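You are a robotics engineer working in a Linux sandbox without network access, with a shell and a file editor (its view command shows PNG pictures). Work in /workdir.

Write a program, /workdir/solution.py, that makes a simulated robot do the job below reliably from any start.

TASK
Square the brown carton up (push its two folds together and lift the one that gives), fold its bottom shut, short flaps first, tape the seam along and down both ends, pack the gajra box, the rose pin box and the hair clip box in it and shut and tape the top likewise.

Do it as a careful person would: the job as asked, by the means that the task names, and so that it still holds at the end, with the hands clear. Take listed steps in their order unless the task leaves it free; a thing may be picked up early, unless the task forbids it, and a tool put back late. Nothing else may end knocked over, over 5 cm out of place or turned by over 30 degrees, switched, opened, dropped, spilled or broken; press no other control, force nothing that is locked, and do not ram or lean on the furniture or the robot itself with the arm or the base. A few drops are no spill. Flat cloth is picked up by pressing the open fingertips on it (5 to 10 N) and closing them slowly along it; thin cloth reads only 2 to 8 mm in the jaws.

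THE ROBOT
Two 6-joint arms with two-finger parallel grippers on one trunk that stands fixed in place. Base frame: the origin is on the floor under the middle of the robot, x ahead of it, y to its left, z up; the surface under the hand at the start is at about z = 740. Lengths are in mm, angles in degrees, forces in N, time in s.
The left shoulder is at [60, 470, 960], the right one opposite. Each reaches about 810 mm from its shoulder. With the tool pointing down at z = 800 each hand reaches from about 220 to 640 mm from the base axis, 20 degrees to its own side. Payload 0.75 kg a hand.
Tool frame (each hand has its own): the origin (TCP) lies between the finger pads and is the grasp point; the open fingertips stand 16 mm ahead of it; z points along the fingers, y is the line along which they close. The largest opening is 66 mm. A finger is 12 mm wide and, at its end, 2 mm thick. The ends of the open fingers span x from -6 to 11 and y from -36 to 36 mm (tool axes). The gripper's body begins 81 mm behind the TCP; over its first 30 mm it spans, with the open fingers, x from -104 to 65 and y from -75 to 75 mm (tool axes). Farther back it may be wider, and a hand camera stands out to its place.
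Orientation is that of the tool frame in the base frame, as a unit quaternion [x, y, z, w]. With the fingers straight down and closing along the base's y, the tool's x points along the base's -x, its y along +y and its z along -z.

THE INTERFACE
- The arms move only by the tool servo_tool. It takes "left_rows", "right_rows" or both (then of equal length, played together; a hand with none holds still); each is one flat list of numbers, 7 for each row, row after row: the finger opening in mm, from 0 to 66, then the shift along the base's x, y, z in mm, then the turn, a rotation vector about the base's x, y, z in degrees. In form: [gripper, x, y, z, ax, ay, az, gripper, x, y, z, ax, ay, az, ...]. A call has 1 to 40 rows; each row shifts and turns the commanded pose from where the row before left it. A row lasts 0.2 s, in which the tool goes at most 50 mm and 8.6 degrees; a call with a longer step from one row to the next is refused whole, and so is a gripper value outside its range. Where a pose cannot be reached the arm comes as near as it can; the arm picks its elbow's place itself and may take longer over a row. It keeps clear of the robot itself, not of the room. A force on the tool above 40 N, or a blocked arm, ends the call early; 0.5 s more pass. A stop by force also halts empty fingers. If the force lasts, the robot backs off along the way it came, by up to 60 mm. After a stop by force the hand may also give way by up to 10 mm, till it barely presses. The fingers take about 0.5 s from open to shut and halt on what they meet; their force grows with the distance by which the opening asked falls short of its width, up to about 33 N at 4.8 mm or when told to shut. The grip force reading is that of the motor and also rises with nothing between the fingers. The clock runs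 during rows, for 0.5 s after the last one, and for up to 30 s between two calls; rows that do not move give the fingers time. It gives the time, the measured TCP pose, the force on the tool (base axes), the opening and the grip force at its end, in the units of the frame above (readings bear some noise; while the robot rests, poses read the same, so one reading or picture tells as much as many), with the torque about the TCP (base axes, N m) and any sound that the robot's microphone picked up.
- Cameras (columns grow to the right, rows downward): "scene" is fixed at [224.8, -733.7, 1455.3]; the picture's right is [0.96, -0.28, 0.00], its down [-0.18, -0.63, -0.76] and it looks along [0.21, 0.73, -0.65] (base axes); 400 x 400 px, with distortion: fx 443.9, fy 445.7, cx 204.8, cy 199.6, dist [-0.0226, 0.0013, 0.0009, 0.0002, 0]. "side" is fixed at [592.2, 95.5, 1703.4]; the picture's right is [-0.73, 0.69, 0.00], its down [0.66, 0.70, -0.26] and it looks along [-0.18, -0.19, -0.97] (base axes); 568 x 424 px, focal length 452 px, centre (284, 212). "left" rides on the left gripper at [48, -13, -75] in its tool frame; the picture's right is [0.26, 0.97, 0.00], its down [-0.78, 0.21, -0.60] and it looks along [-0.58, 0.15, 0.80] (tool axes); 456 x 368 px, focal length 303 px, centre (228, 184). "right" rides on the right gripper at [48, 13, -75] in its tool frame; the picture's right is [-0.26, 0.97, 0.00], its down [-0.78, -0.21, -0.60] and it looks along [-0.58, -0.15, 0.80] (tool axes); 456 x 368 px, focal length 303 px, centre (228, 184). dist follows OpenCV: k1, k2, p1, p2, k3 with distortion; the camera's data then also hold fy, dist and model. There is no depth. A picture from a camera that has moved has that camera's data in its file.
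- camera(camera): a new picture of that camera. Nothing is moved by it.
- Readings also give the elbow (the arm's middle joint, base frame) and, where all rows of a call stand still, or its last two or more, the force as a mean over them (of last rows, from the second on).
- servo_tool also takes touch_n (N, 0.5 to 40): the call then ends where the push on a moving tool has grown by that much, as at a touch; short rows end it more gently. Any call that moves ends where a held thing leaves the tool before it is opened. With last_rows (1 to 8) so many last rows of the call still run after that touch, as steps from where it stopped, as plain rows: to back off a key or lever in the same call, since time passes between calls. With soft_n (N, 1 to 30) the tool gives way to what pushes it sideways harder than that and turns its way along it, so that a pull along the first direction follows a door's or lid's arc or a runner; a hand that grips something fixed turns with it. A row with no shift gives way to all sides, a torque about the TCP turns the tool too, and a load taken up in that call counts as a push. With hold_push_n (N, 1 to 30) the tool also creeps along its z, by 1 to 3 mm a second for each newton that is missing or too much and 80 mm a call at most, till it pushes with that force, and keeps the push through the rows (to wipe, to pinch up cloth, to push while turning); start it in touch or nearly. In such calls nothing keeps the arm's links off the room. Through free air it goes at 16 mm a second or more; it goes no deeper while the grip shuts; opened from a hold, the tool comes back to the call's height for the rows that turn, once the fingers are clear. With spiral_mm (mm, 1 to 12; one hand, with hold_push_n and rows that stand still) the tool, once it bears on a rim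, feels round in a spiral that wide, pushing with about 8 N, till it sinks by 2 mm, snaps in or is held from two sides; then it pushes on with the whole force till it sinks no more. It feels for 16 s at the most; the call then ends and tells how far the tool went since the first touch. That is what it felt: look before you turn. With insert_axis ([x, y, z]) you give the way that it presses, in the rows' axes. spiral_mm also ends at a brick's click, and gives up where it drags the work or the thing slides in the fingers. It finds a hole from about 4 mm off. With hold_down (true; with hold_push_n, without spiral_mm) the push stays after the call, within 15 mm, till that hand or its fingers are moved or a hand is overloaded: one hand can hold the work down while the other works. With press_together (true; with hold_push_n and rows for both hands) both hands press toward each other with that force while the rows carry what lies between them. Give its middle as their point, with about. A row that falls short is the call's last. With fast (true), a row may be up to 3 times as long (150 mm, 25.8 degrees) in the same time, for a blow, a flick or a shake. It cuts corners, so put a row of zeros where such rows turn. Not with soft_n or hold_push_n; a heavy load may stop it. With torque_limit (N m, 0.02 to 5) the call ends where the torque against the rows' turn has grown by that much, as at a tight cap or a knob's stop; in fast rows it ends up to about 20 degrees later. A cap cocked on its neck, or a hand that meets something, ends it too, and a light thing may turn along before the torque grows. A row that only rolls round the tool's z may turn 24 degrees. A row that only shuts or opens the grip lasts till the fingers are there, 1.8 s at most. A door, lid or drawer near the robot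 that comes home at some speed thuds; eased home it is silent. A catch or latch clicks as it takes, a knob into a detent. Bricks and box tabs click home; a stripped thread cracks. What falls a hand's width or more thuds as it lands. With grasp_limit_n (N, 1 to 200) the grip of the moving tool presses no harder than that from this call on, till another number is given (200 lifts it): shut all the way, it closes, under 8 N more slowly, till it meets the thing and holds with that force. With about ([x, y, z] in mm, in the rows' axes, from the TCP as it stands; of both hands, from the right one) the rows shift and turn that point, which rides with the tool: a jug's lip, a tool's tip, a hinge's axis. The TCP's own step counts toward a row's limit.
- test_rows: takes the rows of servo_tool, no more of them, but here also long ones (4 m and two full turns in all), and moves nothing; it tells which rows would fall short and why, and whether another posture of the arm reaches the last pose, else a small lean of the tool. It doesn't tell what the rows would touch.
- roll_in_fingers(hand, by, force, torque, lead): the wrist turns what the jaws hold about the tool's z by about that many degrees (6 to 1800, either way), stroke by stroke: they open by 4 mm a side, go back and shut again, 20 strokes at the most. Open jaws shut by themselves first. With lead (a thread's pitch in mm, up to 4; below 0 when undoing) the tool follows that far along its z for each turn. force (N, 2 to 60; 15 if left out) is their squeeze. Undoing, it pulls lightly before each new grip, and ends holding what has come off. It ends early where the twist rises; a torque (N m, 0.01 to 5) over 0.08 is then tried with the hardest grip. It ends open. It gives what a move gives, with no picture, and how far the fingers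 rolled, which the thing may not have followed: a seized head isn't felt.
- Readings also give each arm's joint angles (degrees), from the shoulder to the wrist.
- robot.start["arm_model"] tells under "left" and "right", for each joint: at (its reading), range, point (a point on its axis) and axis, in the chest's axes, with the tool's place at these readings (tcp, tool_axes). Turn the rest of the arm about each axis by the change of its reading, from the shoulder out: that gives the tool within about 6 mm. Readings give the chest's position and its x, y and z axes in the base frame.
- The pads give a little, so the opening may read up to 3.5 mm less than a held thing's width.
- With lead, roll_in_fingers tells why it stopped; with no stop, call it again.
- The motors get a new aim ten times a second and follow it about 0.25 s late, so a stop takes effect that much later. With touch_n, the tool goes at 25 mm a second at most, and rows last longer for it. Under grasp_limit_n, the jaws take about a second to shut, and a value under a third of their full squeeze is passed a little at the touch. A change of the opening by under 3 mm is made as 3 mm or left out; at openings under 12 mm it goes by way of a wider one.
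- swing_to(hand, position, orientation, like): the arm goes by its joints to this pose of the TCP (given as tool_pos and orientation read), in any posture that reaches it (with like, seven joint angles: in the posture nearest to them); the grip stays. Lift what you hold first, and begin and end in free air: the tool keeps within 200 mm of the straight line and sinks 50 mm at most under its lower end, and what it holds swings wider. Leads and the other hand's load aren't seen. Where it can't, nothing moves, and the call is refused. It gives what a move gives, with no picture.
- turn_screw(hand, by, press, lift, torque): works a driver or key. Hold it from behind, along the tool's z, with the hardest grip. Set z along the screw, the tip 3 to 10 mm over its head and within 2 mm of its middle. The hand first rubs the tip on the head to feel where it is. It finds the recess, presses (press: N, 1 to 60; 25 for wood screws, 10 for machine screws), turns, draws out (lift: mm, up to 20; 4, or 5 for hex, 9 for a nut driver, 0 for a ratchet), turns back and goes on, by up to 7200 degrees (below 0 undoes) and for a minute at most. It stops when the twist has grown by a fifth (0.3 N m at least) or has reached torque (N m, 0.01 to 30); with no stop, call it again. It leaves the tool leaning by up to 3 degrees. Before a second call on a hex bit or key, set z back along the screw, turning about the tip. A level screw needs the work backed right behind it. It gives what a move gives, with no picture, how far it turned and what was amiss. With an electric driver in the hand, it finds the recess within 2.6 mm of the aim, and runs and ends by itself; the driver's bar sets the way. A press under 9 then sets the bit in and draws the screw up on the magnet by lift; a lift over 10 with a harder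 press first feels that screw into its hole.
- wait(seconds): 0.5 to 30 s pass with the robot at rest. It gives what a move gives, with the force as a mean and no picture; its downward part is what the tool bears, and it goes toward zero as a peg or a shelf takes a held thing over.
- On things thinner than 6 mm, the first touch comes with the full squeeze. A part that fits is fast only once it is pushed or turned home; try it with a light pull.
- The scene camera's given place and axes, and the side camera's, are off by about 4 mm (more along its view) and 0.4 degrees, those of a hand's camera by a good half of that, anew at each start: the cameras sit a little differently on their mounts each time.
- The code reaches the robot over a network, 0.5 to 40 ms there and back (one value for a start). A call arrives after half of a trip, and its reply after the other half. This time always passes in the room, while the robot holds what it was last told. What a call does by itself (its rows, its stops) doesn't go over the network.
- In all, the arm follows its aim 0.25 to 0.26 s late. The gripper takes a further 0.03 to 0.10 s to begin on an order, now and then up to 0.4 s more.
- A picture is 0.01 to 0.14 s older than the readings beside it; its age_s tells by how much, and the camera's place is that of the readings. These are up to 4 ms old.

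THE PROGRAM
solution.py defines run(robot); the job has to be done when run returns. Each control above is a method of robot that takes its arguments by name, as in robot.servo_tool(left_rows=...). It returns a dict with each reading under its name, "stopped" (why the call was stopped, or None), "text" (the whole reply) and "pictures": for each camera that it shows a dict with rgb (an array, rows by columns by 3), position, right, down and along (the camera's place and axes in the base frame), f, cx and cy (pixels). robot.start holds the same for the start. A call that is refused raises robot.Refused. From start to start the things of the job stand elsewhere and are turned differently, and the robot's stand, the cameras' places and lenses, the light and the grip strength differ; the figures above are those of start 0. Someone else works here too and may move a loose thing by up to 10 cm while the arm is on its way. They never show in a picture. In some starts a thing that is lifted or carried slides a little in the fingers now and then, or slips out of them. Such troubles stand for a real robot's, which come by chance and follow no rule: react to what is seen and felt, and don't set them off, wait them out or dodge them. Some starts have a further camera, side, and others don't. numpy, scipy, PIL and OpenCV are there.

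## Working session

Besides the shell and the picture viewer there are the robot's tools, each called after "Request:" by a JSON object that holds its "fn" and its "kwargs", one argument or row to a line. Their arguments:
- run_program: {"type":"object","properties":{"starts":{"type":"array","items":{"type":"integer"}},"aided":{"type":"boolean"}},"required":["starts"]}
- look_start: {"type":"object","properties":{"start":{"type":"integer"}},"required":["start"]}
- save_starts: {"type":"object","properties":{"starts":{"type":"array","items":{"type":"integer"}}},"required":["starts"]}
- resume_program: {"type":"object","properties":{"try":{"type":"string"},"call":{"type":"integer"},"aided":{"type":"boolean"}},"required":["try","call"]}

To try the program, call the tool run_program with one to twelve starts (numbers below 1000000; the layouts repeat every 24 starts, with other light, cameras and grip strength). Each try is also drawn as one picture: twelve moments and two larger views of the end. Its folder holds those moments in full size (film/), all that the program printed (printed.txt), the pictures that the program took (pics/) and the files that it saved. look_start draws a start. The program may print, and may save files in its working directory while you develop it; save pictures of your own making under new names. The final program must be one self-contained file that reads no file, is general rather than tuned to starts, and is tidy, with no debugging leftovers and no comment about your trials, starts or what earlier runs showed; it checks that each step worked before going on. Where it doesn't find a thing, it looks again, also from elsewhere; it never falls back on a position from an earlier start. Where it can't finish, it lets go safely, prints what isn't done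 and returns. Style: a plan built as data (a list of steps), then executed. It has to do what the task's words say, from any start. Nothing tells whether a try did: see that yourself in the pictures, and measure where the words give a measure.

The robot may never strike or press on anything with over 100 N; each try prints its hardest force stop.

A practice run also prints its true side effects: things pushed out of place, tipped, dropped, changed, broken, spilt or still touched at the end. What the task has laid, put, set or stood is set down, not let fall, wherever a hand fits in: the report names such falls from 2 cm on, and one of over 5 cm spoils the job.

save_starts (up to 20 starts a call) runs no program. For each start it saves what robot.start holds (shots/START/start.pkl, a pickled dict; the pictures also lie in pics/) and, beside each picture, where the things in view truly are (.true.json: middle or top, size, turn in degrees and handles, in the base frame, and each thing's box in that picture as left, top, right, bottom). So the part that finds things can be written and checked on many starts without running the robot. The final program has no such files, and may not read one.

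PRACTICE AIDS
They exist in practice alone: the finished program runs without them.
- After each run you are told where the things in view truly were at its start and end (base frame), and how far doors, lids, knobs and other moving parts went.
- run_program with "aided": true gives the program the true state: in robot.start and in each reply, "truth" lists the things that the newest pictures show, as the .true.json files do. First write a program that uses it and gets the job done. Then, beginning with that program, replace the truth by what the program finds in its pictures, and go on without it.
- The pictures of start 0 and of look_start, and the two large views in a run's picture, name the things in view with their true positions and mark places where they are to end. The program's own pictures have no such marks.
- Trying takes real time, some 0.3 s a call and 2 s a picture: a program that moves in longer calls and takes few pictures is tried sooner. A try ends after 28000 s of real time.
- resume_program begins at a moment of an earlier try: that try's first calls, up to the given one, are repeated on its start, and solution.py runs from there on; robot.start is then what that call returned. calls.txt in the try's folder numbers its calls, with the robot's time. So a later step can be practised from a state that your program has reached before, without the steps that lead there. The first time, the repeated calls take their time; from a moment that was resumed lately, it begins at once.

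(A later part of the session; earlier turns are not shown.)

```bash
cd /workdir && cat src/eyes.py
```

```text
# ---------------------------------------------------------------- seeing

# hue of (log R/G, log G/B), how far it may stray either way, and the least saturation
COLOURS = {"carton": (56, 15, 0.22), "gajra box": (-25, 17, 0.2), "hair clip box": (84, 13, 0.35),
           "rose pin box": (152, 30, 0.16), "red": (5, 13, 0.5)}
PLATE = np.array([quad(vec(x, y, 830), X * 60, Y * 100) for x in (112, -8) for y in range(-600, 601, 200)])


def colour_of(thing):
    return thing.name if isinstance(thing, Box) else "red" if isinstance(thing, Gun) else "carton"


class View:
    """A picture with its camera."""

    def __init__(self, picture):
        self.lens = picture
        self.origin = vec(*picture["position"])
        self.axes = np.array([picture[key] for key in ("right", "down", "along")], float)
        self.log = np.log(cv2.GaussianBlur(picture["rgb"].astype(np.float32), (0, 0), 0.6) + 6)
        self.clear = np.ones(self.log.shape[:2], np.float32)
        self.white, self.doubt = np.zeros(3, np.float32), {}

    def project(self, points):
        p = (points - self.origin) @ self.axes.T
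        p = p[..., :2] / np.maximum(p[..., 2:], 8)
        r2 = np.minimum((p**2).sum(axis=-1, keepdims=True), 1)
        p = p * (1 + self.lens.get("dist", [0])[0] * r2)
        return p * (self.lens["f"], self.lens.get("fy", self.lens["f"])) + (self.lens["cx"] - 0.5, self.lens["cy"] - 0.5)

    def sample(self, image, points):
        pixels = self.project(points).astype(np.float32)
        return cv2.remap(image, pixels[..., 0], pixels[..., 1], cv2.INTER_LINEAR)

    def outline(self, faces, corner=(0, 0), shape=None, zoom=1):
        """The mask of these faces in the picture, or in an enlarged window of it."""
        mask = np.zeros(shape or self.clear.shape, np.uint8)
        for face in np.rint(((self.project(faces) - corner + 0.5) * zoom - 0.5) * 16).astype(np.int32):
            cv2.fillConvexPoly(mask, face, 1, shift=4)
        return mask

    def hide(self, points, radius):
        """Leaves out what balls round these points cover."""
        for pixel, depth in zip(self.project(points), (points - self.origin) @ self.axes[2]):
            if depth > radius:
                cv2.circle(self.clear, tuple(pixel.astype(int).tolist()), int(self.lens["f"] * radius / depth + 1), 0, -1)

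    def hide_arm(self, hand, q, opening):
        tip, R, places, _ = chain(hand, q)
        for a, b, radius in ((places[0] - Z * 110, places[0], 70), (places[0], places[2], 60),
                             (places[2], places[3], 45), (places[3], tip - R[:, 2] * 110, 42)):
            self.hide(np.linspace(a, b, 10), radius)
        points = tip + hand_points(opening) @ R.T
        self.hide(points[:30], 12)
        self.hide(points[30:], 24)

    def evidence(self, colour):
        """For each pixel, from 1 where it has this colour to -1 where it has not; 0 where it tells nothing."""
        hue, stray, least = COLOURS[colour]
        r, g, b = np.moveaxis(self.log - self.white, 2, 0)
        along, across = (r - g) * cos(hue) + (g - b) * sin(hue), (g - b) * cos(hue) - (r - g) * sin(hue)
        match = np.minimum((along - least) / (0.5 * least), (along * sin(stray) + 0.03 - np.abs(across)) / 0.05)
        known = self.clear * (self.log.min(axis=2) < np.log(235)) * ~self.doubt.get(colour, np.False_)
        return (np.clip(match, -1, 1) * known).astype(np.float32)


class Match:
    """Scores poses of a thing by how much of its colour they cover in some views."""

    def __init__(self, views, thing, reach):
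        self.windows = []
        for view in views:
            evidence = view.evidence(colour_of(thing))
            scale = view.lens["f"] / np.linalg.norm(thing.at() - view.origin)
            pixels, size = view.project(thing.faces()).reshape(-1, 2), evidence.shape[::-1]
            low = np.clip(pixels.min(axis=0) - reach * scale, 0, size).astype(int)
            high = np.clip(pixels.max(axis=0) + reach * scale, 0, size).astype(int)
            if (high - low).min() > 3:
                zoom = int(np.clip(350 // (high - low).max(), 1, 4))
                window = cv2.resize(evidence[low[1]:high[1], low[0]:high[0]], None, fx=zoom, fy=zoom)
                self.windows.append((view, low, zoom, window / (zoom * scale)**2))

    def score(self, thing, measure=lambda values: values):
        faces = thing.faces()
        return sum(float(measure(window[view.outline(faces, low, window.shape, zoom) > 0]).sum())
                   for view, low, zoom, window in self.windows)

    def share(self, thing):
        """The share of the thing's visible area that has its colour, and that area in mm²."""
        area = self.score(thing, np.abs)
        return 0.5 + 0.5 * self.score(thing) / (area + 1), area

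    def climb(self, thing, step, least=0.4, keys=("x", "y", "yaw"), pull=0.1):
        """The best pose nearby; what the views leave open stays as it was."""
        def value(shift):
            moved = replace(thing, **{key: getattr(thing, key) + d for key, d in zip(keys, shift)})
            return self.score(moved) - pull * shift @ shift, moved

        shift = np.zeros(len(keys))
        best, found = value(shift)
        while step >= least:
            before = best
            for move in np.concatenate([np.eye(len(keys)), -np.eye(len(keys))]) * step:
                score, moved = value(shift + move)
                if score > best:
                    best, found, shift = score, moved, shift + move
            step /= 1 if best > before else 2
        return found


def floor_grid(yaw, along, across, z=TABLE):
    return az(yaw) * along[:, None, None] + az(yaw + 90) * across[None, :, None] + Z * z


class Eyes:
    """Finds the things in the cameras' pictures."""

    def __init__(self, rig):
        self.rig = rig
        self.fixed = [name for name in ("side", "scene") if name in rig.robot.start["pictures"]]
        self.white, self.doubt = {}, {}
        self.offset = {name: np.zeros(3) for name in self.fixed}
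        self.bias, self.trust = np.zeros(3), 1.0

    def view(self, camera):
        view = View(self.rig.robot.camera(camera=camera)["pictures"][camera])
        for hand in HANDS:
            if camera == hand:
                view.clear[view.log.max(axis=2) < view.log.mean() - 0.7] = 0
            else:
                view.hide_arm(hand, self.rig.angles(hand), self.rig.width(hand))
        view.clear[view.outline(PLATE) > 0] = 0
        if camera not in self.white:
            grid = floor_grid(0, np.arange(320, 620, 6), np.arange(-520, 120, 6))
            colours = view.sample(view.log, grid)[view.sample(view.clear, grid) > 0.9]
            grey = colours[(np.ptp(colours, axis=1) < 0.3) & (colours.mean(axis=1) > np.log(85))]
            self.white[camera] = np.median(grey, axis=0) if len(grey) > 30 else np.full(3, 5, np.float32)
        view.white, view.doubt = self.white[camera], self.doubt.get(camera, {})
        if camera in self.fixed:
            view.origin += self.offset[camera] + self.bias
        return view

    def views(self):
        return [self.view(camera) for camera in self.fixed]

    def steps(self, views, yaw, along, across):
        """For each view, the change of colour in the direction yaw over the table's plane, and where it is known."""
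        grid = floor_grid(yaw, along, across)
        for view in views:
            plain = view.clear * (np.ptp(view.log - view.white, axis=2) < 0.35)
            layers = np.dstack([view.log, plain])
            near, far = (np.mean([view.sample(layers, grid + az(yaw) * d * side) for d in (3, 8, 13)], axis=0)
                         for side in (-1, 1))
            yield (far - near)[..., :3], (near[..., 3] > 0.9) & (far[..., 3] > 0.6)

    def find_leaflet(self, views):
        along, across, found = np.arange(440, 760, 2.0), np.arange(-620, 260, 5.0), []
        for yaw in range(-14, 15, 2):
            rise = sum((np.clip(step.mean(axis=2), -0.1, 0.25) - 0.06) * known
                       for step, known in self.steps(views, yaw, along, across))
            rise = cv2.blur(rise, (84, 3), borderType=cv2.BORDER_CONSTANT)[:, 42:-42]
            i, j = np.unravel_index(rise.argmax(), rise.shape)
            found.append((rise.max(), *(az(yaw) * along[i] + az(yaw + 90) * across[j + 42])[:2], yaw))
        return Leaflet(*max(found)[1:])

    def find_edge(self, views, yaw, along, across):
        """How far toward yaw the table's top goes."""
        strength = 0
        for step, known in self.steps(views, yaw, along, across):
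            step = np.dstack([np.clip(step.mean(axis=2), -0.2, 0.2), 4 * np.clip(np.diff(step, axis=2), -0.05, 0.05)])
            strength = strength + np.sqrt(np.sum(cv2.blur(step * known[..., None], (15, 1))**2, axis=2)).sum(axis=1)
        strength = np.maximum(strength - np.median(strength), 0)
        first = np.argmax(strength > 0.7 * strength.max())
        return along[first + np.argmax(strength[first:first + 5])]

    def search(self, views, things, region):
        """The best of these shapes anywhere in a region of the table, or None."""
        xs, ys = np.arange(*region[0], 6.0), np.arange(*region[1], 6.0)
        size = things[0].faces().reshape(-1, 3)
        grid = floor_grid(0, xs, ys, size[:, 2].mean())
        seen = sum(view.sample(np.maximum(view.evidence(colour_of(things[0])), 0), grid) for view in views)
        seen = cv2.GaussianBlur(seen, (0, 0), size[:, :2].std(axis=0).mean() / 10)
        i, j = np.unravel_index(seen.argmax(), seen.shape)
        starts = [replace(thing, x=xs[i] + thing.x, y=ys[j] + thing.y) for thing in things]
        match = Match(views, starts[0], 110)
        found = max((match.climb(start, 16, 4, pull=0) for start in starts), key=match.score)
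        return self.refine(views, found)

    def refine(self, views, thing, keys=("x", "y", "yaw"), step=4):
        """The pose near the given one, or None where the thing is not seen there."""
        match = Match(views, thing, 25 + 6 * step)
        found = match.climb(thing, step, keys=keys)
        share, area = match.share(found)
        return found if share > 0.55 and area > 1200 else None

    def out_of_view(self, hand):
        """A resting pose in which the arm hides little of the table."""
        grid, options = floor_grid(0, np.arange(250, 620, 20), np.arange(-600, 250, 20), 780), []
        for waist in (-40, -20, 0, 20):
            q = vec(waist, -22, 112, 0, 90, 0)
            views = [View(self.rig.robot.start["pictures"][camera]) for camera in self.fixed]
            for view in views:
                view.hide_arm(hand, q, 66)
            options.append((sum(view.sample(view.clear, grid).mean() for view in views) - abs(waist - 10) / 4000, waist, q))
        return Way(*chain(hand, max(options)[2])[:2], 66)

    def settle(self, views, carton):
        """Learns from the flat carton how the fixed cameras differ, and what else has its colour."""
        for camera, view in zip(self.fixed, views):
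            own = self.refine([view], carton) or carton
            self.offset[camera] = carton.at() - own.at()
            view.origin += self.offset[camera]
            brown = np.uint8(view.evidence("carton") > 0)
            brown[cv2.dilate(view.outline(carton.faces()), np.ones((9, 9))) > 0] = 0
            self.doubt[camera] = {"carton": cv2.dilate(brown, np.ones((3, 3))) > 0}

    def close_look(self, hand, thing):
        """Where a thing is as the hand's own camera sees it. This also corrects the fixed cameras."""
        seen = self.refine([self.view(hand)], thing)
        if not seen or seen.apart(thing) > 30:
            return None
        self.trust += 1
        self.bias += (seen.at() - thing.at()) / self.trust
        return seen
```

```bash
cd /workdir && cat src/job.py
```

```text
# ---------------------------------------------------------------- the job

SEAM_YAW, FOLD_YAW = 162.0, 150.0


class Job:
    def __init__(self, robot):
        self.rig = Rig(robot)
        self.eyes = Eyes(self.rig)
        self.carton = self.gun = self.leaflet = None
        self.boxes, self.packed, self.furniture, self.rests = {}, [], [], {}
        self.front = self.edge = self.gun_grip = None

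    # ------------------------------------------------------------ moving

    def obstacles(self, *without):
        things = [self.carton, self.gun, self.leaflet, *self.boxes.values()]
        return self.furniture + [block for thing in things if thing and not any(thing is other for other in without)
                                 for block in thing.blocks()]

    def must(self, **move):
        if not self.rig.move(**move):
            raise Trouble(f"a move ended early ({self.rig.reading['stopped'] or 'out of reach'})")

    def go(self, hand, way, without=(), load=None, posture=None):
        """Takes a hand through free air to a waypoint, round what is known to be in the way."""
        rig = self.rig
        opening = rig.goal[hand].grip if way.grip is None else way.grip
        first, last = rig.q[hand], joints(hand, way.tip, way.R, posture)
        stops = route(hand, first, last, self.obstacles(*without), opening, load)
        if min(abs(q[4]) for q in joint_path(hand, stops)) < 9:
            for before, q in zip(stops, stops[1:]):
                if np.abs(q - before).max() > 1:
                    rig.swing(hand, Way(*chain(hand, q)[:2], push=way.push), q)
            ways = []
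        else:
            ways = [Way(*chain(hand, q)[:2], opening, way.push) for q in joint_path(hand, stops)]
        self.must(**{hand: ways + [Way(way.tip, way.R, opening, way.push)]}, step=45, turn=8, rest=1, free=0.7)

    def rest(self, *hands):
        for hand in hands or HANDS:
            if np.linalg.norm(self.rig.goal[hand].tip - self.rests[hand].tip) > 20:
                self.go(hand, self.rests[hand])

    def back_off(self, hand, distance, opening=None):
        self.rig.shift(hand, -self.rig.goal[hand].R[:, 2] * distance, opening, step=15)

    def pinch(self, hand):
        self.rig.grip(hand, 0)
        if not 1 < self.rig.width(hand) < 9:
            raise Trouble("the fingers did not get the card")

    def pick(self, hand, options, what, *without):
        found = choose(hand, options, self.obstacles(*without))
        if found is None:
            raise Trouble(f"the {hand} hand cannot get at {what}")
        return found

    # ------------------------------------------------------------ looking

    def find_box(self, name, views=None):
        views = views or self.eyes.views()
        found = self.eyes.search(views, [Box(0, 0, yaw, name, BOXES[name]) for yaw in (0, 45, 90, 135)],
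                                 ((190, 800), (-480, 330)))
        if not found:
            raise Trouble(f"the {name} is not to be seen")
        self.boxes[name] = found
        return found

    def find_gun(self, views=None):
        views = views or self.eyes.views()
        guesses = [Gun(*(az(yaw) * along)[:2], yaw) for yaw in (-20, 20) for along in (-35, 60)]
        found = self.eyes.search(views, guesses, ((200, 700), (-690, -280)))
        if not found:
            raise Trouble("the tape gun is not to be seen")
        self.gun = found
        return found

    def find_carton(self, *keys, **changes):
        """Fits the carton near where it should be."""
        found = self.eyes.refine(self.eyes.views(), replace(self.carton, **changes), ("x", "y", "yaw") + keys, 12)
        if not found:
            raise Trouble("the carton is not where it should be")
        self.carton = found
        return found

    def survey(self):
        for hand in HANDS:
            self.rests[hand] = self.eyes.out_of_view(hand)
            self.go(hand, self.rests[hand])
        eyes, views = self.eyes, self.eyes.views()
        self.leaflet = eyes.find_leaflet(views)
        self.carton = eyes.search(views, [Carton(0, 0, yaw) for yaw in (-120, -90, -60)], ((250, 560), (-420, 60)))
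        if not self.carton:
            raise Trouble("the flat carton is not to be seen")
        self.carton.yaw = wrap(self.carton.yaw + 90, 180) - 90
        eyes.settle(views, self.carton)
        self.find_gun(views)
        leftmost = max(self.find_box(name, views).y for name in BOXES)
        self.edge = eyes.find_edge(views, 90, np.arange(leftmost + 20, 360, 2), np.arange(-760, -320, 5))
        self.front = -eyes.find_edge(views, 180, np.arange(-350, -170, 2), np.arange(20, 760, 5) - self.edge)
        self.furniture = [Block((self.front + 400, self.edge - 600, TABLE - 50), np.eye(3), (800, 1200, 100)),
                          Block((20, 0, 780), np.eye(3), (300, 1200, 100))]

    # ------------------------------------------------------------ where the work is done

    def squeeze_spot(self):
        x = min(max(410, self.front + 100), self.leaflet.x - 140)
        return Carton(x, min(self.gun.y + 305, self.edge - 385), -90)

    def fold_spot(self):
        y = min(max(-165, self.gun.y + 265), self.edge - 275)
        return Carton(min(max(370, self.front + 105), self.leaflet.x - 160), y, FOLD_YAW, "bottom up", 90)

    def seam_spot(self):
        x = min(max(350, self.front + 108), self.leaflet.x - 175)
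        return Carton(x, min(-25, self.edge - 185), SEAM_YAW, "bottom up", 90)

    def work_area(self):
        flat, seam = self.squeeze_spot(), self.seam_spot()
        return [self.carton.block(0, 0, TABLE, (360, 250, 50)), flat.block(0, 0, TABLE, (360, 250, 50)),
                flat.block(-235, 0, TABLE, (140, 110, 50)), seam.block(0, 0, TABLE, (250, 190, 50))]

    # ------------------------------------------------------------ the small boxes

    def grips(self, box, depth):
        for turn, tilt, along, side in product((0, 180), (0, 15, 30, 42, -15), (0, -15), (0, -10, 10)):
            turned = replace(box, yaw=box.yaw + turn)
            way = box_grip(turned, tilt, along, side, depth)
            yield (abs(tilt) / 8 + abs(along) / 4 + abs(side) / 2, [way.shifted(Z * 50, 66), way.shifted(0, 66)],
                   (turned, dict(tilt=tilt, along=along, side=side, depth=depth)))

    def pull_closer(self, box):
        """Drags a box that cannot be gripped where it lies toward the left shoulder."""
        top = box.at(z=TABLE + box.size[2])
        options = []
        for heading, tilt in product(range(60, 200, 15), (30, 42)):
            moved = replace(box, x=box.x + 70 * cos(heading), y=box.y + 70 * sin(heading))
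            way = Way(top + az(heading) * 8, leaning(level(top - SHOULDER["left"]), tilt), 24, -Z * 5)
            ways = [way.shifted(Z * 40, 24), way, way.shifted(az(heading) * 70, 24, way.push + az(heading) * 2)]
            if self.is_free(moved, self.obstacles(box)[2:], 3):
                options.append((abs(wrap(heading - azimuth(SHOULDER["left"] - top))) / 5, ways, ways))
        ways = self.pick("left", options, "the " + box.name, box)
        self.go("left", ways[0])
        self.must(left=ways[1:] + [ways[2].shifted(Z * 50)], step=8)

    def take_box(self, hand, name, choices):
        """Grips and lifts a box. Returns it, turned as the grip takes it, and the grip."""
        for attempt in range(5):
            box = self.find_box(name)
            found = choose(hand, choices(box), self.obstacles(box))
            if not found:
                self.pull_closer(box)
                self.rest("left")
                continue
            turned, grip = found
            self.go(hand, box_grip(turned, **grip).shifted(Z * 45, 66))
            seen = self.eyes.close_look(hand, turned)
            if not seen:
                self.rest(hand)
                continue
            way = box_grip(seen, **grip)
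            self.must(**{hand: [way.shifted(Z * 35), way]}, step=8, rest=1)
            self.rig.move(**{hand: way.shifted(0, 0)}, rest=7, options={"grasp_limit_n": 9})
            if abs(self.rig.width(hand) - box.size[1]) < 7:
                self.must(**{hand: way.shifted(Z * 55)}, step=10)
                return seen, {**grip, "side": 0}
            self.must(**{hand: [way.shifted(0, 66)] * 3 + [way.shifted(Z * 55)]}, step=10)
            self.rest(hand)
        raise Trouble(f"the {name} could not be gripped")

    def load(self, box, grip):
        way = box_grip(box, **grip)
        return (box.faces().reshape(-1, 3) - way.tip) @ way.R

    def put_box(self, hand, box, grip):
        way = box_grip(box, **grip)
        self.go(hand, way.shifted(Z * 50), [self.boxes[box.name]], self.load(box, grip))
        self.must(**{hand: way.shifted(-Z)}, step=8, rest=1)
        self.release(hand, 66)
        self.must(**{hand: way.shifted(Z * 55)}, step=12)
        self.boxes[box.name] = box

    def release(self, hand, opening):
        self.rig.move(**{hand: self.rig.goal[hand].shifted(0, opening)}, rest=3, options={"grasp_limit_n": 200})

    def is_free(self, box, blocks, gap):
        rim = np.array([box.at(a * box.size[0] / 2, b * box.size[1] / 2, TABLE + 4)
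                        for a in np.linspace(-1, 1, 7) for b in (-1, 1)])
        return (rim[:, 0].min() > self.front + 4 and rim[:, 1].max() < self.edge - 4
                and all(block.distance(rim).min() > gap for block in blocks))

    def parking(self, box, grip):
        """A place for a box at the table's left edge, out of the way of the work."""
        others = self.obstacles(self.boxes[box.name])[2:]
        area, options = self.work_area(), []
        for x, inward, yaw in product(np.arange(30, 480, 10), (32, 40, 55, 70, 100, 130), range(0, 360, 30)):
            spot = replace(box, x=self.front + x, y=self.edge - inward, yaw=yaw)
            if self.is_free(spot, area, 0) and self.is_free(spot, others, 14):
                way = box_grip(spot, **grip)
                options.append((x / 20 + inward / 6, [way.shifted(Z * 50, 66), way.shifted(0, 66)], spot))
        return choose("left", options, self.obstacles(self.boxes[box.name]))

    def clear_table(self):
        """Moves the boxes that lie where the carton will be worked on."""
        for attempt in range(6):
            in_the_way = [box for box in self.boxes.values()
                          if min(block.distance(box.faces().reshape(-1, 3)).min() for block in self.work_area()) < -4]
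            if not in_the_way:
                return self.rest("left")
            name = min(in_the_way, key=lambda box: box.x).name
            box, grip = self.take_box("left", name, lambda box: self.grips(box, 20))
            self.put_box("left", self.parking(box, grip) or box, grip)
            self.rest("left")
        raise Trouble("there is no room for the boxes")

    # ------------------------------------------------------------ squaring up

    def slide_flat(self):
        """Drags the flat carton under both hands to where its folds can be reached."""
        goal = self.squeeze_spot()
        for attempt in range(4):
            carton = self.find_carton()
            if carton.apart(goal) < 14:
                return
            paths = {}
            for hand, along in (("left", -110), ("right", 100)):
                a, b = (c.at(along, 0, TABLE + 7) for c in (carton, goal))
                options = []
                for tilt, turn in product((0, 15, 30, 42), (0, -30, 30)):
                    way = Way(a, leaning(rot(Z, turn) @ level(a - SHOULDER[hand]), tilt), 0, -Z * 9)
                    pull = way.push + unit(b - a + 1e-3) * 3
                    ways = [way.shifted(Z * 40, 0), way, way.shifted(0, 0, pull), way.shifted(b - a, 0, pull),
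                            way.shifted(b - a, 0, way.push), way.shifted(b - a + Z * 40, 0)]
                    options.append((tilt / 10 + abs(turn) / 15, ways, ways))
                paths[hand] = self.pick(hand, options, "the flat carton", carton)
                self.go(hand, paths[hand][0])
            self.must(**{hand: path[1:] for hand, path in paths.items()}, step=7)
            self.carton = goal
            self.rest()
        raise Trouble("the flat carton does not slide into place")

    def squeeze_open(self):
        """Holds the left fold, pushes the right fold toward it and lifts it past square."""
        carton = self.find_carton()
        _, e, _, k = carton.frame()
        fold = carton.at(-170)

        def stop(angle, force, roll, pitch):
            R = rot(e, pitch) @ rot(k, np.interp(angle, (30, 100), (28, 42))) @ tool(-Z, -e * roll)
            return Way(fold - e * 3, R, 0, e * force - Z * 3)

        def lifter(angle, force):
            corner = fold + e * (204 + WIDTH * cos(angle)) + Z * (3 + WIDTH * sin(angle))
            tip = corner + e * np.interp(angle, (0, 20), (3, 12)) - Z * np.interp(angle, (0, 8, 20), (-2, 4, 20))
            return Way(tip, rot(k, -5) @ tool(-Z, k), 40, -e * force)

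        roll, pitch = self.pick("left", [(abs(pitch) / 5, [stop(0, 0, roll, pitch).shifted(Z * z - e * 12) for z in (60, 5)],
                                         (roll, pitch)) for roll in (1, -1) for pitch in (0, 8, 16)], "the fold", carton)
        first = {"left": stop(0, 0, roll, pitch).shifted(-e * 14, 0), "right": lifter(0, 0).shifted(e * 14, 40)}
        for hand in HANDS:
            self.go(hand, first[hand].shifted(Z * 50, first[hand].grip))
        self.must(**first, step=8)
        arc = ((0, 0), (0, 12), (3, 24), (10, 27), (20, 24), (32, 14), (45, 8), (60, 6), (75, 6), (88, 6), (100, 6))
        self.must(left=[stop(*step, roll, pitch) for step in arc], right=[lifter(*step) for step in arc], step=4, rest=8)
        back = (85, 70, 55, 40)
        self.must(right=[lifter(angle, 0) for angle in back] + [lifter(40, 0).shifted(e * 15 + Z * 70)],
                  left=[stop(100, 0, roll, pitch)] * 4 + [stop(60, 0, roll, pitch).shifted(Z * 60 - e * 50)], step=7)
        self.carton = replace(carton, shear=55)
        self.carton.x, self.carton.y, _ = fold + e * (100 + WIDTH / 2 * cos(55))
        self.rest()
        if self.find_carton("shear").shear < 35:
            raise Trouble("the carton did not open")

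    def stand_up(self):
        """Pinches the upper wall through the open end and turns the carton up onto its top flaps."""
        carton = self.find_carton("shear")
        hinge, axes = wall_frame(carton)
        e, _, k = axes.T
        spot = self.fold_spot()
        goal = Carton(spot.x + 10, min(-120, self.edge - 260), -90, "bottom up", carton.shear + 6)
        end, end_axes = wall_frame(goal)
        options = []
        for along, turn, roll in product((0, -25, -50), (0, -12, -24, 12), (1, -1)):
            R = tool(rot(Z, turn) @ -k, Z * roll)
            held = Way(hinge + e * along - k * 6 + Z * CARD / 2, R)
            ways = [Way(held.tip - R[:, 2] * back, rot(np.cross(Z, R[:, 2]), tilt) @ R, 62)
                    for back, tilt in ((108, 24), (62, 17), (0, 6))]
            pose = carried(held, (hinge, axes))
< truncated lines 291-376 >
...  carton = self.find_carton()
        hinge, out = carton.hinge(side)
        axis = np.cross(out, Z)

        def at(R, angle, radius, tilt, gap, opening=None):
            bent, tilted, share = rot(axis, angle), rot(axis, tilt), min(angle / 30, 1)
            tip = hinge - R[:, 0] * 22 + bent @ (Z * radius + out * CARD) - tilted @ out * gap / 2 - Z * 5 * share
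            return Way(tip, tilted @ R, gap if opening is None else opening, -Z * 4 * share)

        bending = [(angle, 42, angle, CARD, 0) for angle in (15, 30, 45, 55)]
        pressing = [(57, 42, 53, 14), (60, 42, 50, 18), (63, 42, 43, 26), (66, 41, 35, 34), (69, 40, 27, 46),
                    (90, 37, 22, 46), (100, 35, 10, 46), (110, 35, 0, 46), (120, 38, 0, 46), (132, 44, 0, 46)]
        leaving = [(90, 36, 0, 46), (50, 75, 0, 46), (20, 115, 0, 46)]
        rolls = [tool(-Z, out * roll) for roll in (1, -1)]
        R = self.pick("right", [(0, [at(R, *step) for step in bending + pressing + leaving], R) for R in rolls],
                      "a short flap", carton)
        start = at(R, 0, 42, 0, CARD, 55)
        self.go("right", start.shifted(Z * 50, 55))
        self.must(right=start, step=12)
        self.pinch("right")
        self.rig.move(right=[at(R, *step) for step in bending], step=4, turn=4, rest=1)
        self.must(right=[at(R, *step) for step in pressing], step=4, turn=4, rest=15)
        self.must(right=[at(R, *step).shifted(0) for step in leaving], step=10)
        setattr(self.carton, side, 70)
        self.rest("right")

    def shut_long_flaps(self):
        """The right hand holds the short flaps down while the left one bends its long flap over them. Then the right
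        hand pushes the other one shut, and the left one ends up holding both."""
        rig = self.rig
        self.bring_to(replace(self.seam_spot(), stance=self.carton.stance))
        carton = self.carton
        hinge, o = carton.hinge("left")
        t, middle = az(carton.yaw), carton.at(z=hinge[2])
        R = tool(-Z * cos(60) - t * sin(60), o)

        def side(angle, opening=0, back=0):
            bent, share = rot(np.cross(o, Z), angle), np.clip(angle / 30, 0, 1)
            tip = hinge + bent @ (t * 62 + Z * 32 + o * CARD / 2 - R[:, 2] * back) - Z * 3 * share
            return Way(tip, bent @ R, opening, -Z * 3 * share)

        def pusher(angle, force=0, off=0):
            normal = -o * cos(angle) + Z * sin(angle)
            tip = middle - o * WIDTH / 2 + t * 5 + (Z * cos(angle) + o * sin(angle)) * 50 + normal * (7 + off)
            return Way(tip, leaning(o, 35), 30, -normal * force)

        def straddle(height, across, force):
            return Way(middle + t * 78 + Z * (4 + height) + o * across, leaning(-t, 28), 66, -Z * force)

        presser = Way(middle - o * 10 - Z * 20, leaning(o, 15) @ HALF_TURN, 66)
        above = presser.shifted(-presser.R[:, 2] * 105, 66)
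        self.go("right", above)
        self.go("left", side(carton.left, 44, 68))
        self.must(right=presser, left=side(carton.left, 44), step=10, rest=1)
        self.pinch("left")
        self.must(left=[side(angle) for angle in np.arange(carton.left, 46, 10)] + [side(54)], step=5, turn=4, rest=1)
        self.must(right=[above.shifted(Z * 15), pusher(0, 0, 40).shifted(Z * 60, 30)], step=15, turn=8)
        self.must(right=[pusher(0, 0, 25)] + [pusher(angle, 5) for angle in (0, 15, 30, 45, 62)], step=6, rest=2)
        rig.move(left=side(50, 22), rest=2)
        self.must(left=side(48, 22, 70), step=12)
        self.must(right=[pusher(angle, 6) for angle in (75, 93)], step=6, rest=2)
        self.must(left=[rig.goal["left"].shifted(Z * 50), straddle(85, 18, 0).shifted(t * 30, 66), straddle(65, 18, 0)])
        self.must(left=[straddle(35, 16, 3), straddle(15, 6, 6), straddle(0, 0, 10), straddle(0, 0, 15)], step=6, rest=2)
        self.must(right=[pusher(93, 0, 40).shifted(-o * 20), pusher(93, 0, 90).shifted(-o * 130)], step=15)
        self.carton = replace(carton, near=90, far=90, left=90, right=90)
        self.rest("right")
        self.find_carton()

    # ------------------------------------------------------------ the tape

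    def gun_load(self):
        points = np.concatenate([block.faces().reshape(-1, 3) for block in self.gun.blocks()])
        return (points - self.gun_grip.tip) @ self.gun_grip.R

    def take_gun(self):
        """Grips the handle from above, the hand's small camera toward the nose."""
        for attempt in range(3):
            gun = self.find_gun()
            tip, R = gun.at(-43, -18, TABLE + 3), rot(Z, gun.yaw) @ DOWN @ HALF_TURN
            roll = joints("right", tip, R)[5]
            way = self.gun_grip = Way(tip, R @ rot(Z, np.clip(roll, -167, 167) - roll), 55)
            self.go("right", way.shifted(Z * 70, 55))
            self.must(right=way, step=10, rest=1)
            self.rig.grip("right", 0, 5)
            if 15 < self.rig.width("right") < 27:
                self.gun.yaw = azimuth(way.R[:, 0])
                self.gun.x, self.gun.y, _ = way.tip + rot(Z, self.gun.yaw) @ vec(43, 18, 0)
                return self.must(right=way.shifted(Z * 130, push=Z * 3.3), step=10, rest=1)
            self.release("right", 55)
            self.back_off("right", 80)
            self.rest("right")
        raise Trouble("the tape gun could not be gripped")

    def put_gun(self):
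        way = self.gun_grip
        self.go("right", way.shifted(Z * 110, 0, Z * 3.3), [self.gun], self.gun_load())
        self.must(right=[way.shifted(Z * 25, 0, Z * 3.3), way.shifted(0, 0)], step=8, rest=2)
        self.release("right", 55)
        self.back_off("right", 80)
        self.rest("right")

    def tape(self):
        """Tacks the seam, moves the holding hand aside, and then runs one strip up, along and down."""
        rig, carton = self.rig, self.carton
        hinge, o = carton.hinge("left")
        t, top = az(carton.yaw), carton.at(z=hinge[2] + CARD)
        self.take_gun()
        grip = Way(vec(-190, 33, -24), rot(X, -8) @ rot(Y, -3) @ DOWN @ HALF_TURN)

        def roller(along, height, lean):
            G = gun_axes(t, lean)
            return Way(top + t * along + Z * height + G @ grip.tip, G @ grip.R, 0, Z * 3.3)

        def stroke(*steps):
            self.must(right=[roller(*step) for step in steps], step=5, turn=3, rest=1)
            return rig.reading.get("heard", "").count("rip")

        ready = roller(-70, 55, 15)
        self.go("right", ready, [self.gun], self.gun_load(), posture=vec(35, 15, 80, -100, -45, 100))
        self.eyes.views()
        stroke((-70, -3, 15)); self.eyes.views()
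        stroke((-10, -3, 20), (-10, 50, 20), (-70, 55, 10))
        self.must(left=rig.goal["left"].shifted(Z * 50 + t * 20), step=12)
        hold = Way(top + o * 52, leaning(-o, 52), 50, -Z * 12)
        self.go("left", hold.shifted(Z * 40 + o * 15, 50))
        self.must(left=hold, step=6, rest=2)
        self.must(right=[roller(-140, 45, -15), roller(-140, -46, -22)], step=10, turn=4, rest=1); self.eyes.views()
        stroke((-110, -46, -22), (-82, -48, -22)); self.eyes.views()
        stroke((-82, -25, -20), (-86, -5, -15)); self.eyes.views()
        stroke((-96, 12, -10), (-102, 22, -5), (-92, 20, 5), (-88, -3, 12)); self.eyes.views()
        stroke((-10, -3, 25), (80, -3, 40), (97, 0, 50)); self.eyes.views()
        stroke((112, 14, 58), (126, 12, 65), (126, -12, 67), (95, -15, 67)); self.eyes.views()
        stroke((92, -35, 67), (92, -50, 67)); self.eyes.views()
        stroke((95, -48, 45), (98, -46, 36), (140, -35, 42), (140, 50, 42), (40, 70, 25))
        self.must(left=hold.shifted(Z * 60 + o * 30), step=12)
        self.put_gun()
        self.rest("left")

    # ------------------------------------------------------------ turning over and packing

    def push_aside(self):
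        """Pushes the shut carton to the right, where both hands get at its long walls."""
        for attempt in range(4):
            carton = self.find_carton()
            distance = carton.y - self.fold_spot().y
            if distance < 20:
                return
            o = carton.hinge("left")[1]
            way = Way(carton.at(z=850) + o * 78, leaning(-o, 50), 66)
            ways = [way.shifted(o * 25, 66), way.shifted(-Y * distance, 66)]
            self.go("left", ways[0])
            self.must(left=[way, ways[1], ways[1].shifted(o * 30)], step=6)
            self.carton.y -= distance
            self.rest("left")
        raise Trouble("the carton does not slide")

    def turn_over(self):
        """Clamps the long walls between both hands and rolls the carton over."""
        carton, goal = self.find_carton(), self.fold_spot()
        o, middle, height = carton.hinge("left")[1], carton.at(z=829), 826
        shift = (goal.at() - carton.at()) * vec(1, 0, 0)
        best = (-np.inf, None)
        for way_round, rolls in product((1, -1), product((1, -1), repeat=2)):
            paths = {}
            for hand, side, roll in zip(HANDS, (1, -1), rolls):
                def at(gap, force, z, angle, f=0):
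                    tip = (middle + shift * f + o * side * (WIDTH / 2 + CARD + gap)) * vec(1, 1, 0) + Z * z
                    return Way(tip, rot(o, angle * way_round) @ tool(-o * side, Z * roll), 22, -o * side * force)
                paths[hand] = ([at(22, 0, 829, 0), at(0, 8, 829, 0), at(0, 8, 865, 0)]
                               + [at(0, 8, 895, angle, angle / 180) for angle in range(20, 161, 20)]
                               + [at(0, 8, 865, 180, 1), at(0, 8, height, 180, 1), at(25, 0, height, 180, 1)])
            best = max(best, (min(margin(hand, paths[hand]) for hand in HANDS), paths), key=lambda option: option[0])
        paths = best[1]
        for hand in HANDS:
            self.go(hand, paths[hand][0])
        self.must(**{hand: path[1] for hand, path in paths.items()}, step=4, rest=3)
        self.must(**{hand: path[2:-1] for hand, path in paths.items()}, step=8, turn=5, rest=2)
        self.must(**{hand: path[-1] for hand, path in paths.items()}, step=3, rest=1)
        self.carton = Carton(goal.x, carton.y, carton.yaw, "upright", 90)
        self.rest()
        self.find_carton()

    def open_flap(self):
        """Bends the left long flap outward to make room for the hand, holding the opposite wall."""
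        self.bring_to(replace(self.fold_spot(), stance="upright", yaw=SEAM_YAW))
        carton = self.carton
        hinge, out = carton.hinge("right")
        options = [(0, [way.shifted(Z * 100, 45), way], way)
                   for way in (Way(hinge + out * CARD / 2 - Z * 8, tool(-Z, out * roll), 45) for roll in (1, -1))]
        hold = self.pick("right", options, "the long wall", carton)
        hinge, o = carton.hinge("left")
        options = []
        for turn, tilt in product((0, 15, 30, -15), (35, 45, 25)):
            R = leaning(rot(Z, turn) @ -o, tilt)
            ways = [Way(hinge + o * across + Z * height, R, 0, push) for across, height, push in
                    ((-15, 95, 0 * Z), (-25, 50, 0 * Z), (5, 42, o * 2), (30, 28, o * 2 - Z * 2), (42, 5, -Z * 4),
                     (42, -18, -Z * 4))]
            options.append((abs(turn) / 10 + abs(tilt - 35) / 5, ways, ways))
        ways = self.pick("left", options, "the long flap", carton)
        self.go("right", hold.shifted(Z * 100, 45))
        self.must(right=hold, step=12)
        self.pinch("right")
        self.go("left", ways[0])
        self.must(left=ways[1:], step=5, rest=15)
        self.must(left=[ways[-1].shifted(Z * 45), ways[-1].shifted(Z * 100)], step=10)
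        self.release("right", 45)
        self.back_off("right", 100)
        self.carton.left = -58
        self.rest()
        self.find_carton("left")

    def pack(self, name, slot):
        """The left hand sets a box down beside the carton, and the right one puts it in, crosswise."""
        carton = self.find_carton()
        box, grip = self.take_box("left", name, lambda box: self.grips(box, 20))
        others, options = self.obstacles(self.boxes[name]), []
        for x, y, yaw in product(np.arange(60, 220, 20), np.arange(-70, 90, 15), range(0, 360, 30)):
            spot = replace(box, x=self.front + x, y=y, yaw=yaw)
            way = box_grip(spot, **grip)
            reach = max(np.linalg.norm(spot.at(z=960) - SHOULDER["right"]) - 540, 0)
            if reach < 42 and self.is_free(spot, others[2:], 18):
                options.append((reach / 6, [way.shifted(Z * 50, 66), way.shifted(0, 66)], spot))
        options = [option for option in options if choose("right", self.packing_grips(option[2]), others)]
        self.put_box("left", self.pick("left", options, "a place to hand the box over", self.boxes[name]), grip)
        self.rest("left")
        carton = self.find_carton()
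        box, grip = self.take_box("right", name, self.packing_grips)
        t, o = az(carton.yaw), carton.hinge("left")[1]
        inside = replace(box, x=carton.x, y=carton.y, yaw=azimuth(o), foot=TABLE + 2 * CARD)
        level_grip = box_grip(inside, **grip)
        spare = (WIDTH - box.size[0]) / 2
        R = rot(np.cross(Z, t), -25 * slot) @ level_grip.R
        seat = Way(level_grip.tip + t * 55 * slot + Z * (10 * abs(slot) + 2) + o * max(spare - 10, 0), R)
        up = -R[:, 2] / -R[2, 2]
        ways = [seat.shifted(up * height + o * across) for height, across in ((175, 10), (100, 10), (70, 2), (0, 0))]
        self.go("right", ways[0], [self.boxes[name]], self.load(box, grip))
        self.eyes.view("right"); self.eyes.views()
        self.must(right=ways[1:], step=7, rest=2)
        self.release("right", min(box.size[1] + 14, 66))
        self.must(right=[way.shifted(0) for way in ways[2::-1]], step=12)
        self.packed.append(self.boxes.pop(name))
        self.rest("right")

    def packing_grips(self, box):
        for turn in (0, 180):
            turned, grip = replace(box, yaw=box.yaw + turn), dict(tilt=0, along=12, side=0, depth=15)
            way = box_grip(turned, **grip)
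            yield 0, [way.shifted(Z * 50, 66), way.shifted(0, 66)], (turned, grip)


PLAN = [
    ("look over the table", Job.survey),
    ("move the boxes out of the way", Job.clear_table),
    ("slide the flat carton into place", Job.slide_flat),
    ("push the folds together", Job.squeeze_open),
    ("stand the carton up", Job.stand_up),
    ("square the carton", Job.bend_square),
    ("fold the bottom's short flaps", Job.fold_short_flaps),
    ("shut the bottom's long flaps", Job.shut_long_flaps),
    ("tape the bottom", Job.tape),
    ("push the carton aside", Job.push_aside),
    ("turn the carton over", Job.turn_over),
    ("open a long flap wide", Job.open_flap),
    ("pack the gajra box", Job.pack, "gajra box", -1),
    ("pack the hair clip box", Job.pack, "hair clip box", 1),
    ("pack the rose pin box", Job.pack, "rose pin box", 0),
    ("fold the top's short flaps", Job.fold_short_flaps),
    ("shut the top's long flaps", Job.shut_long_flaps),
    ("tape the top", Job.tape),
]
```

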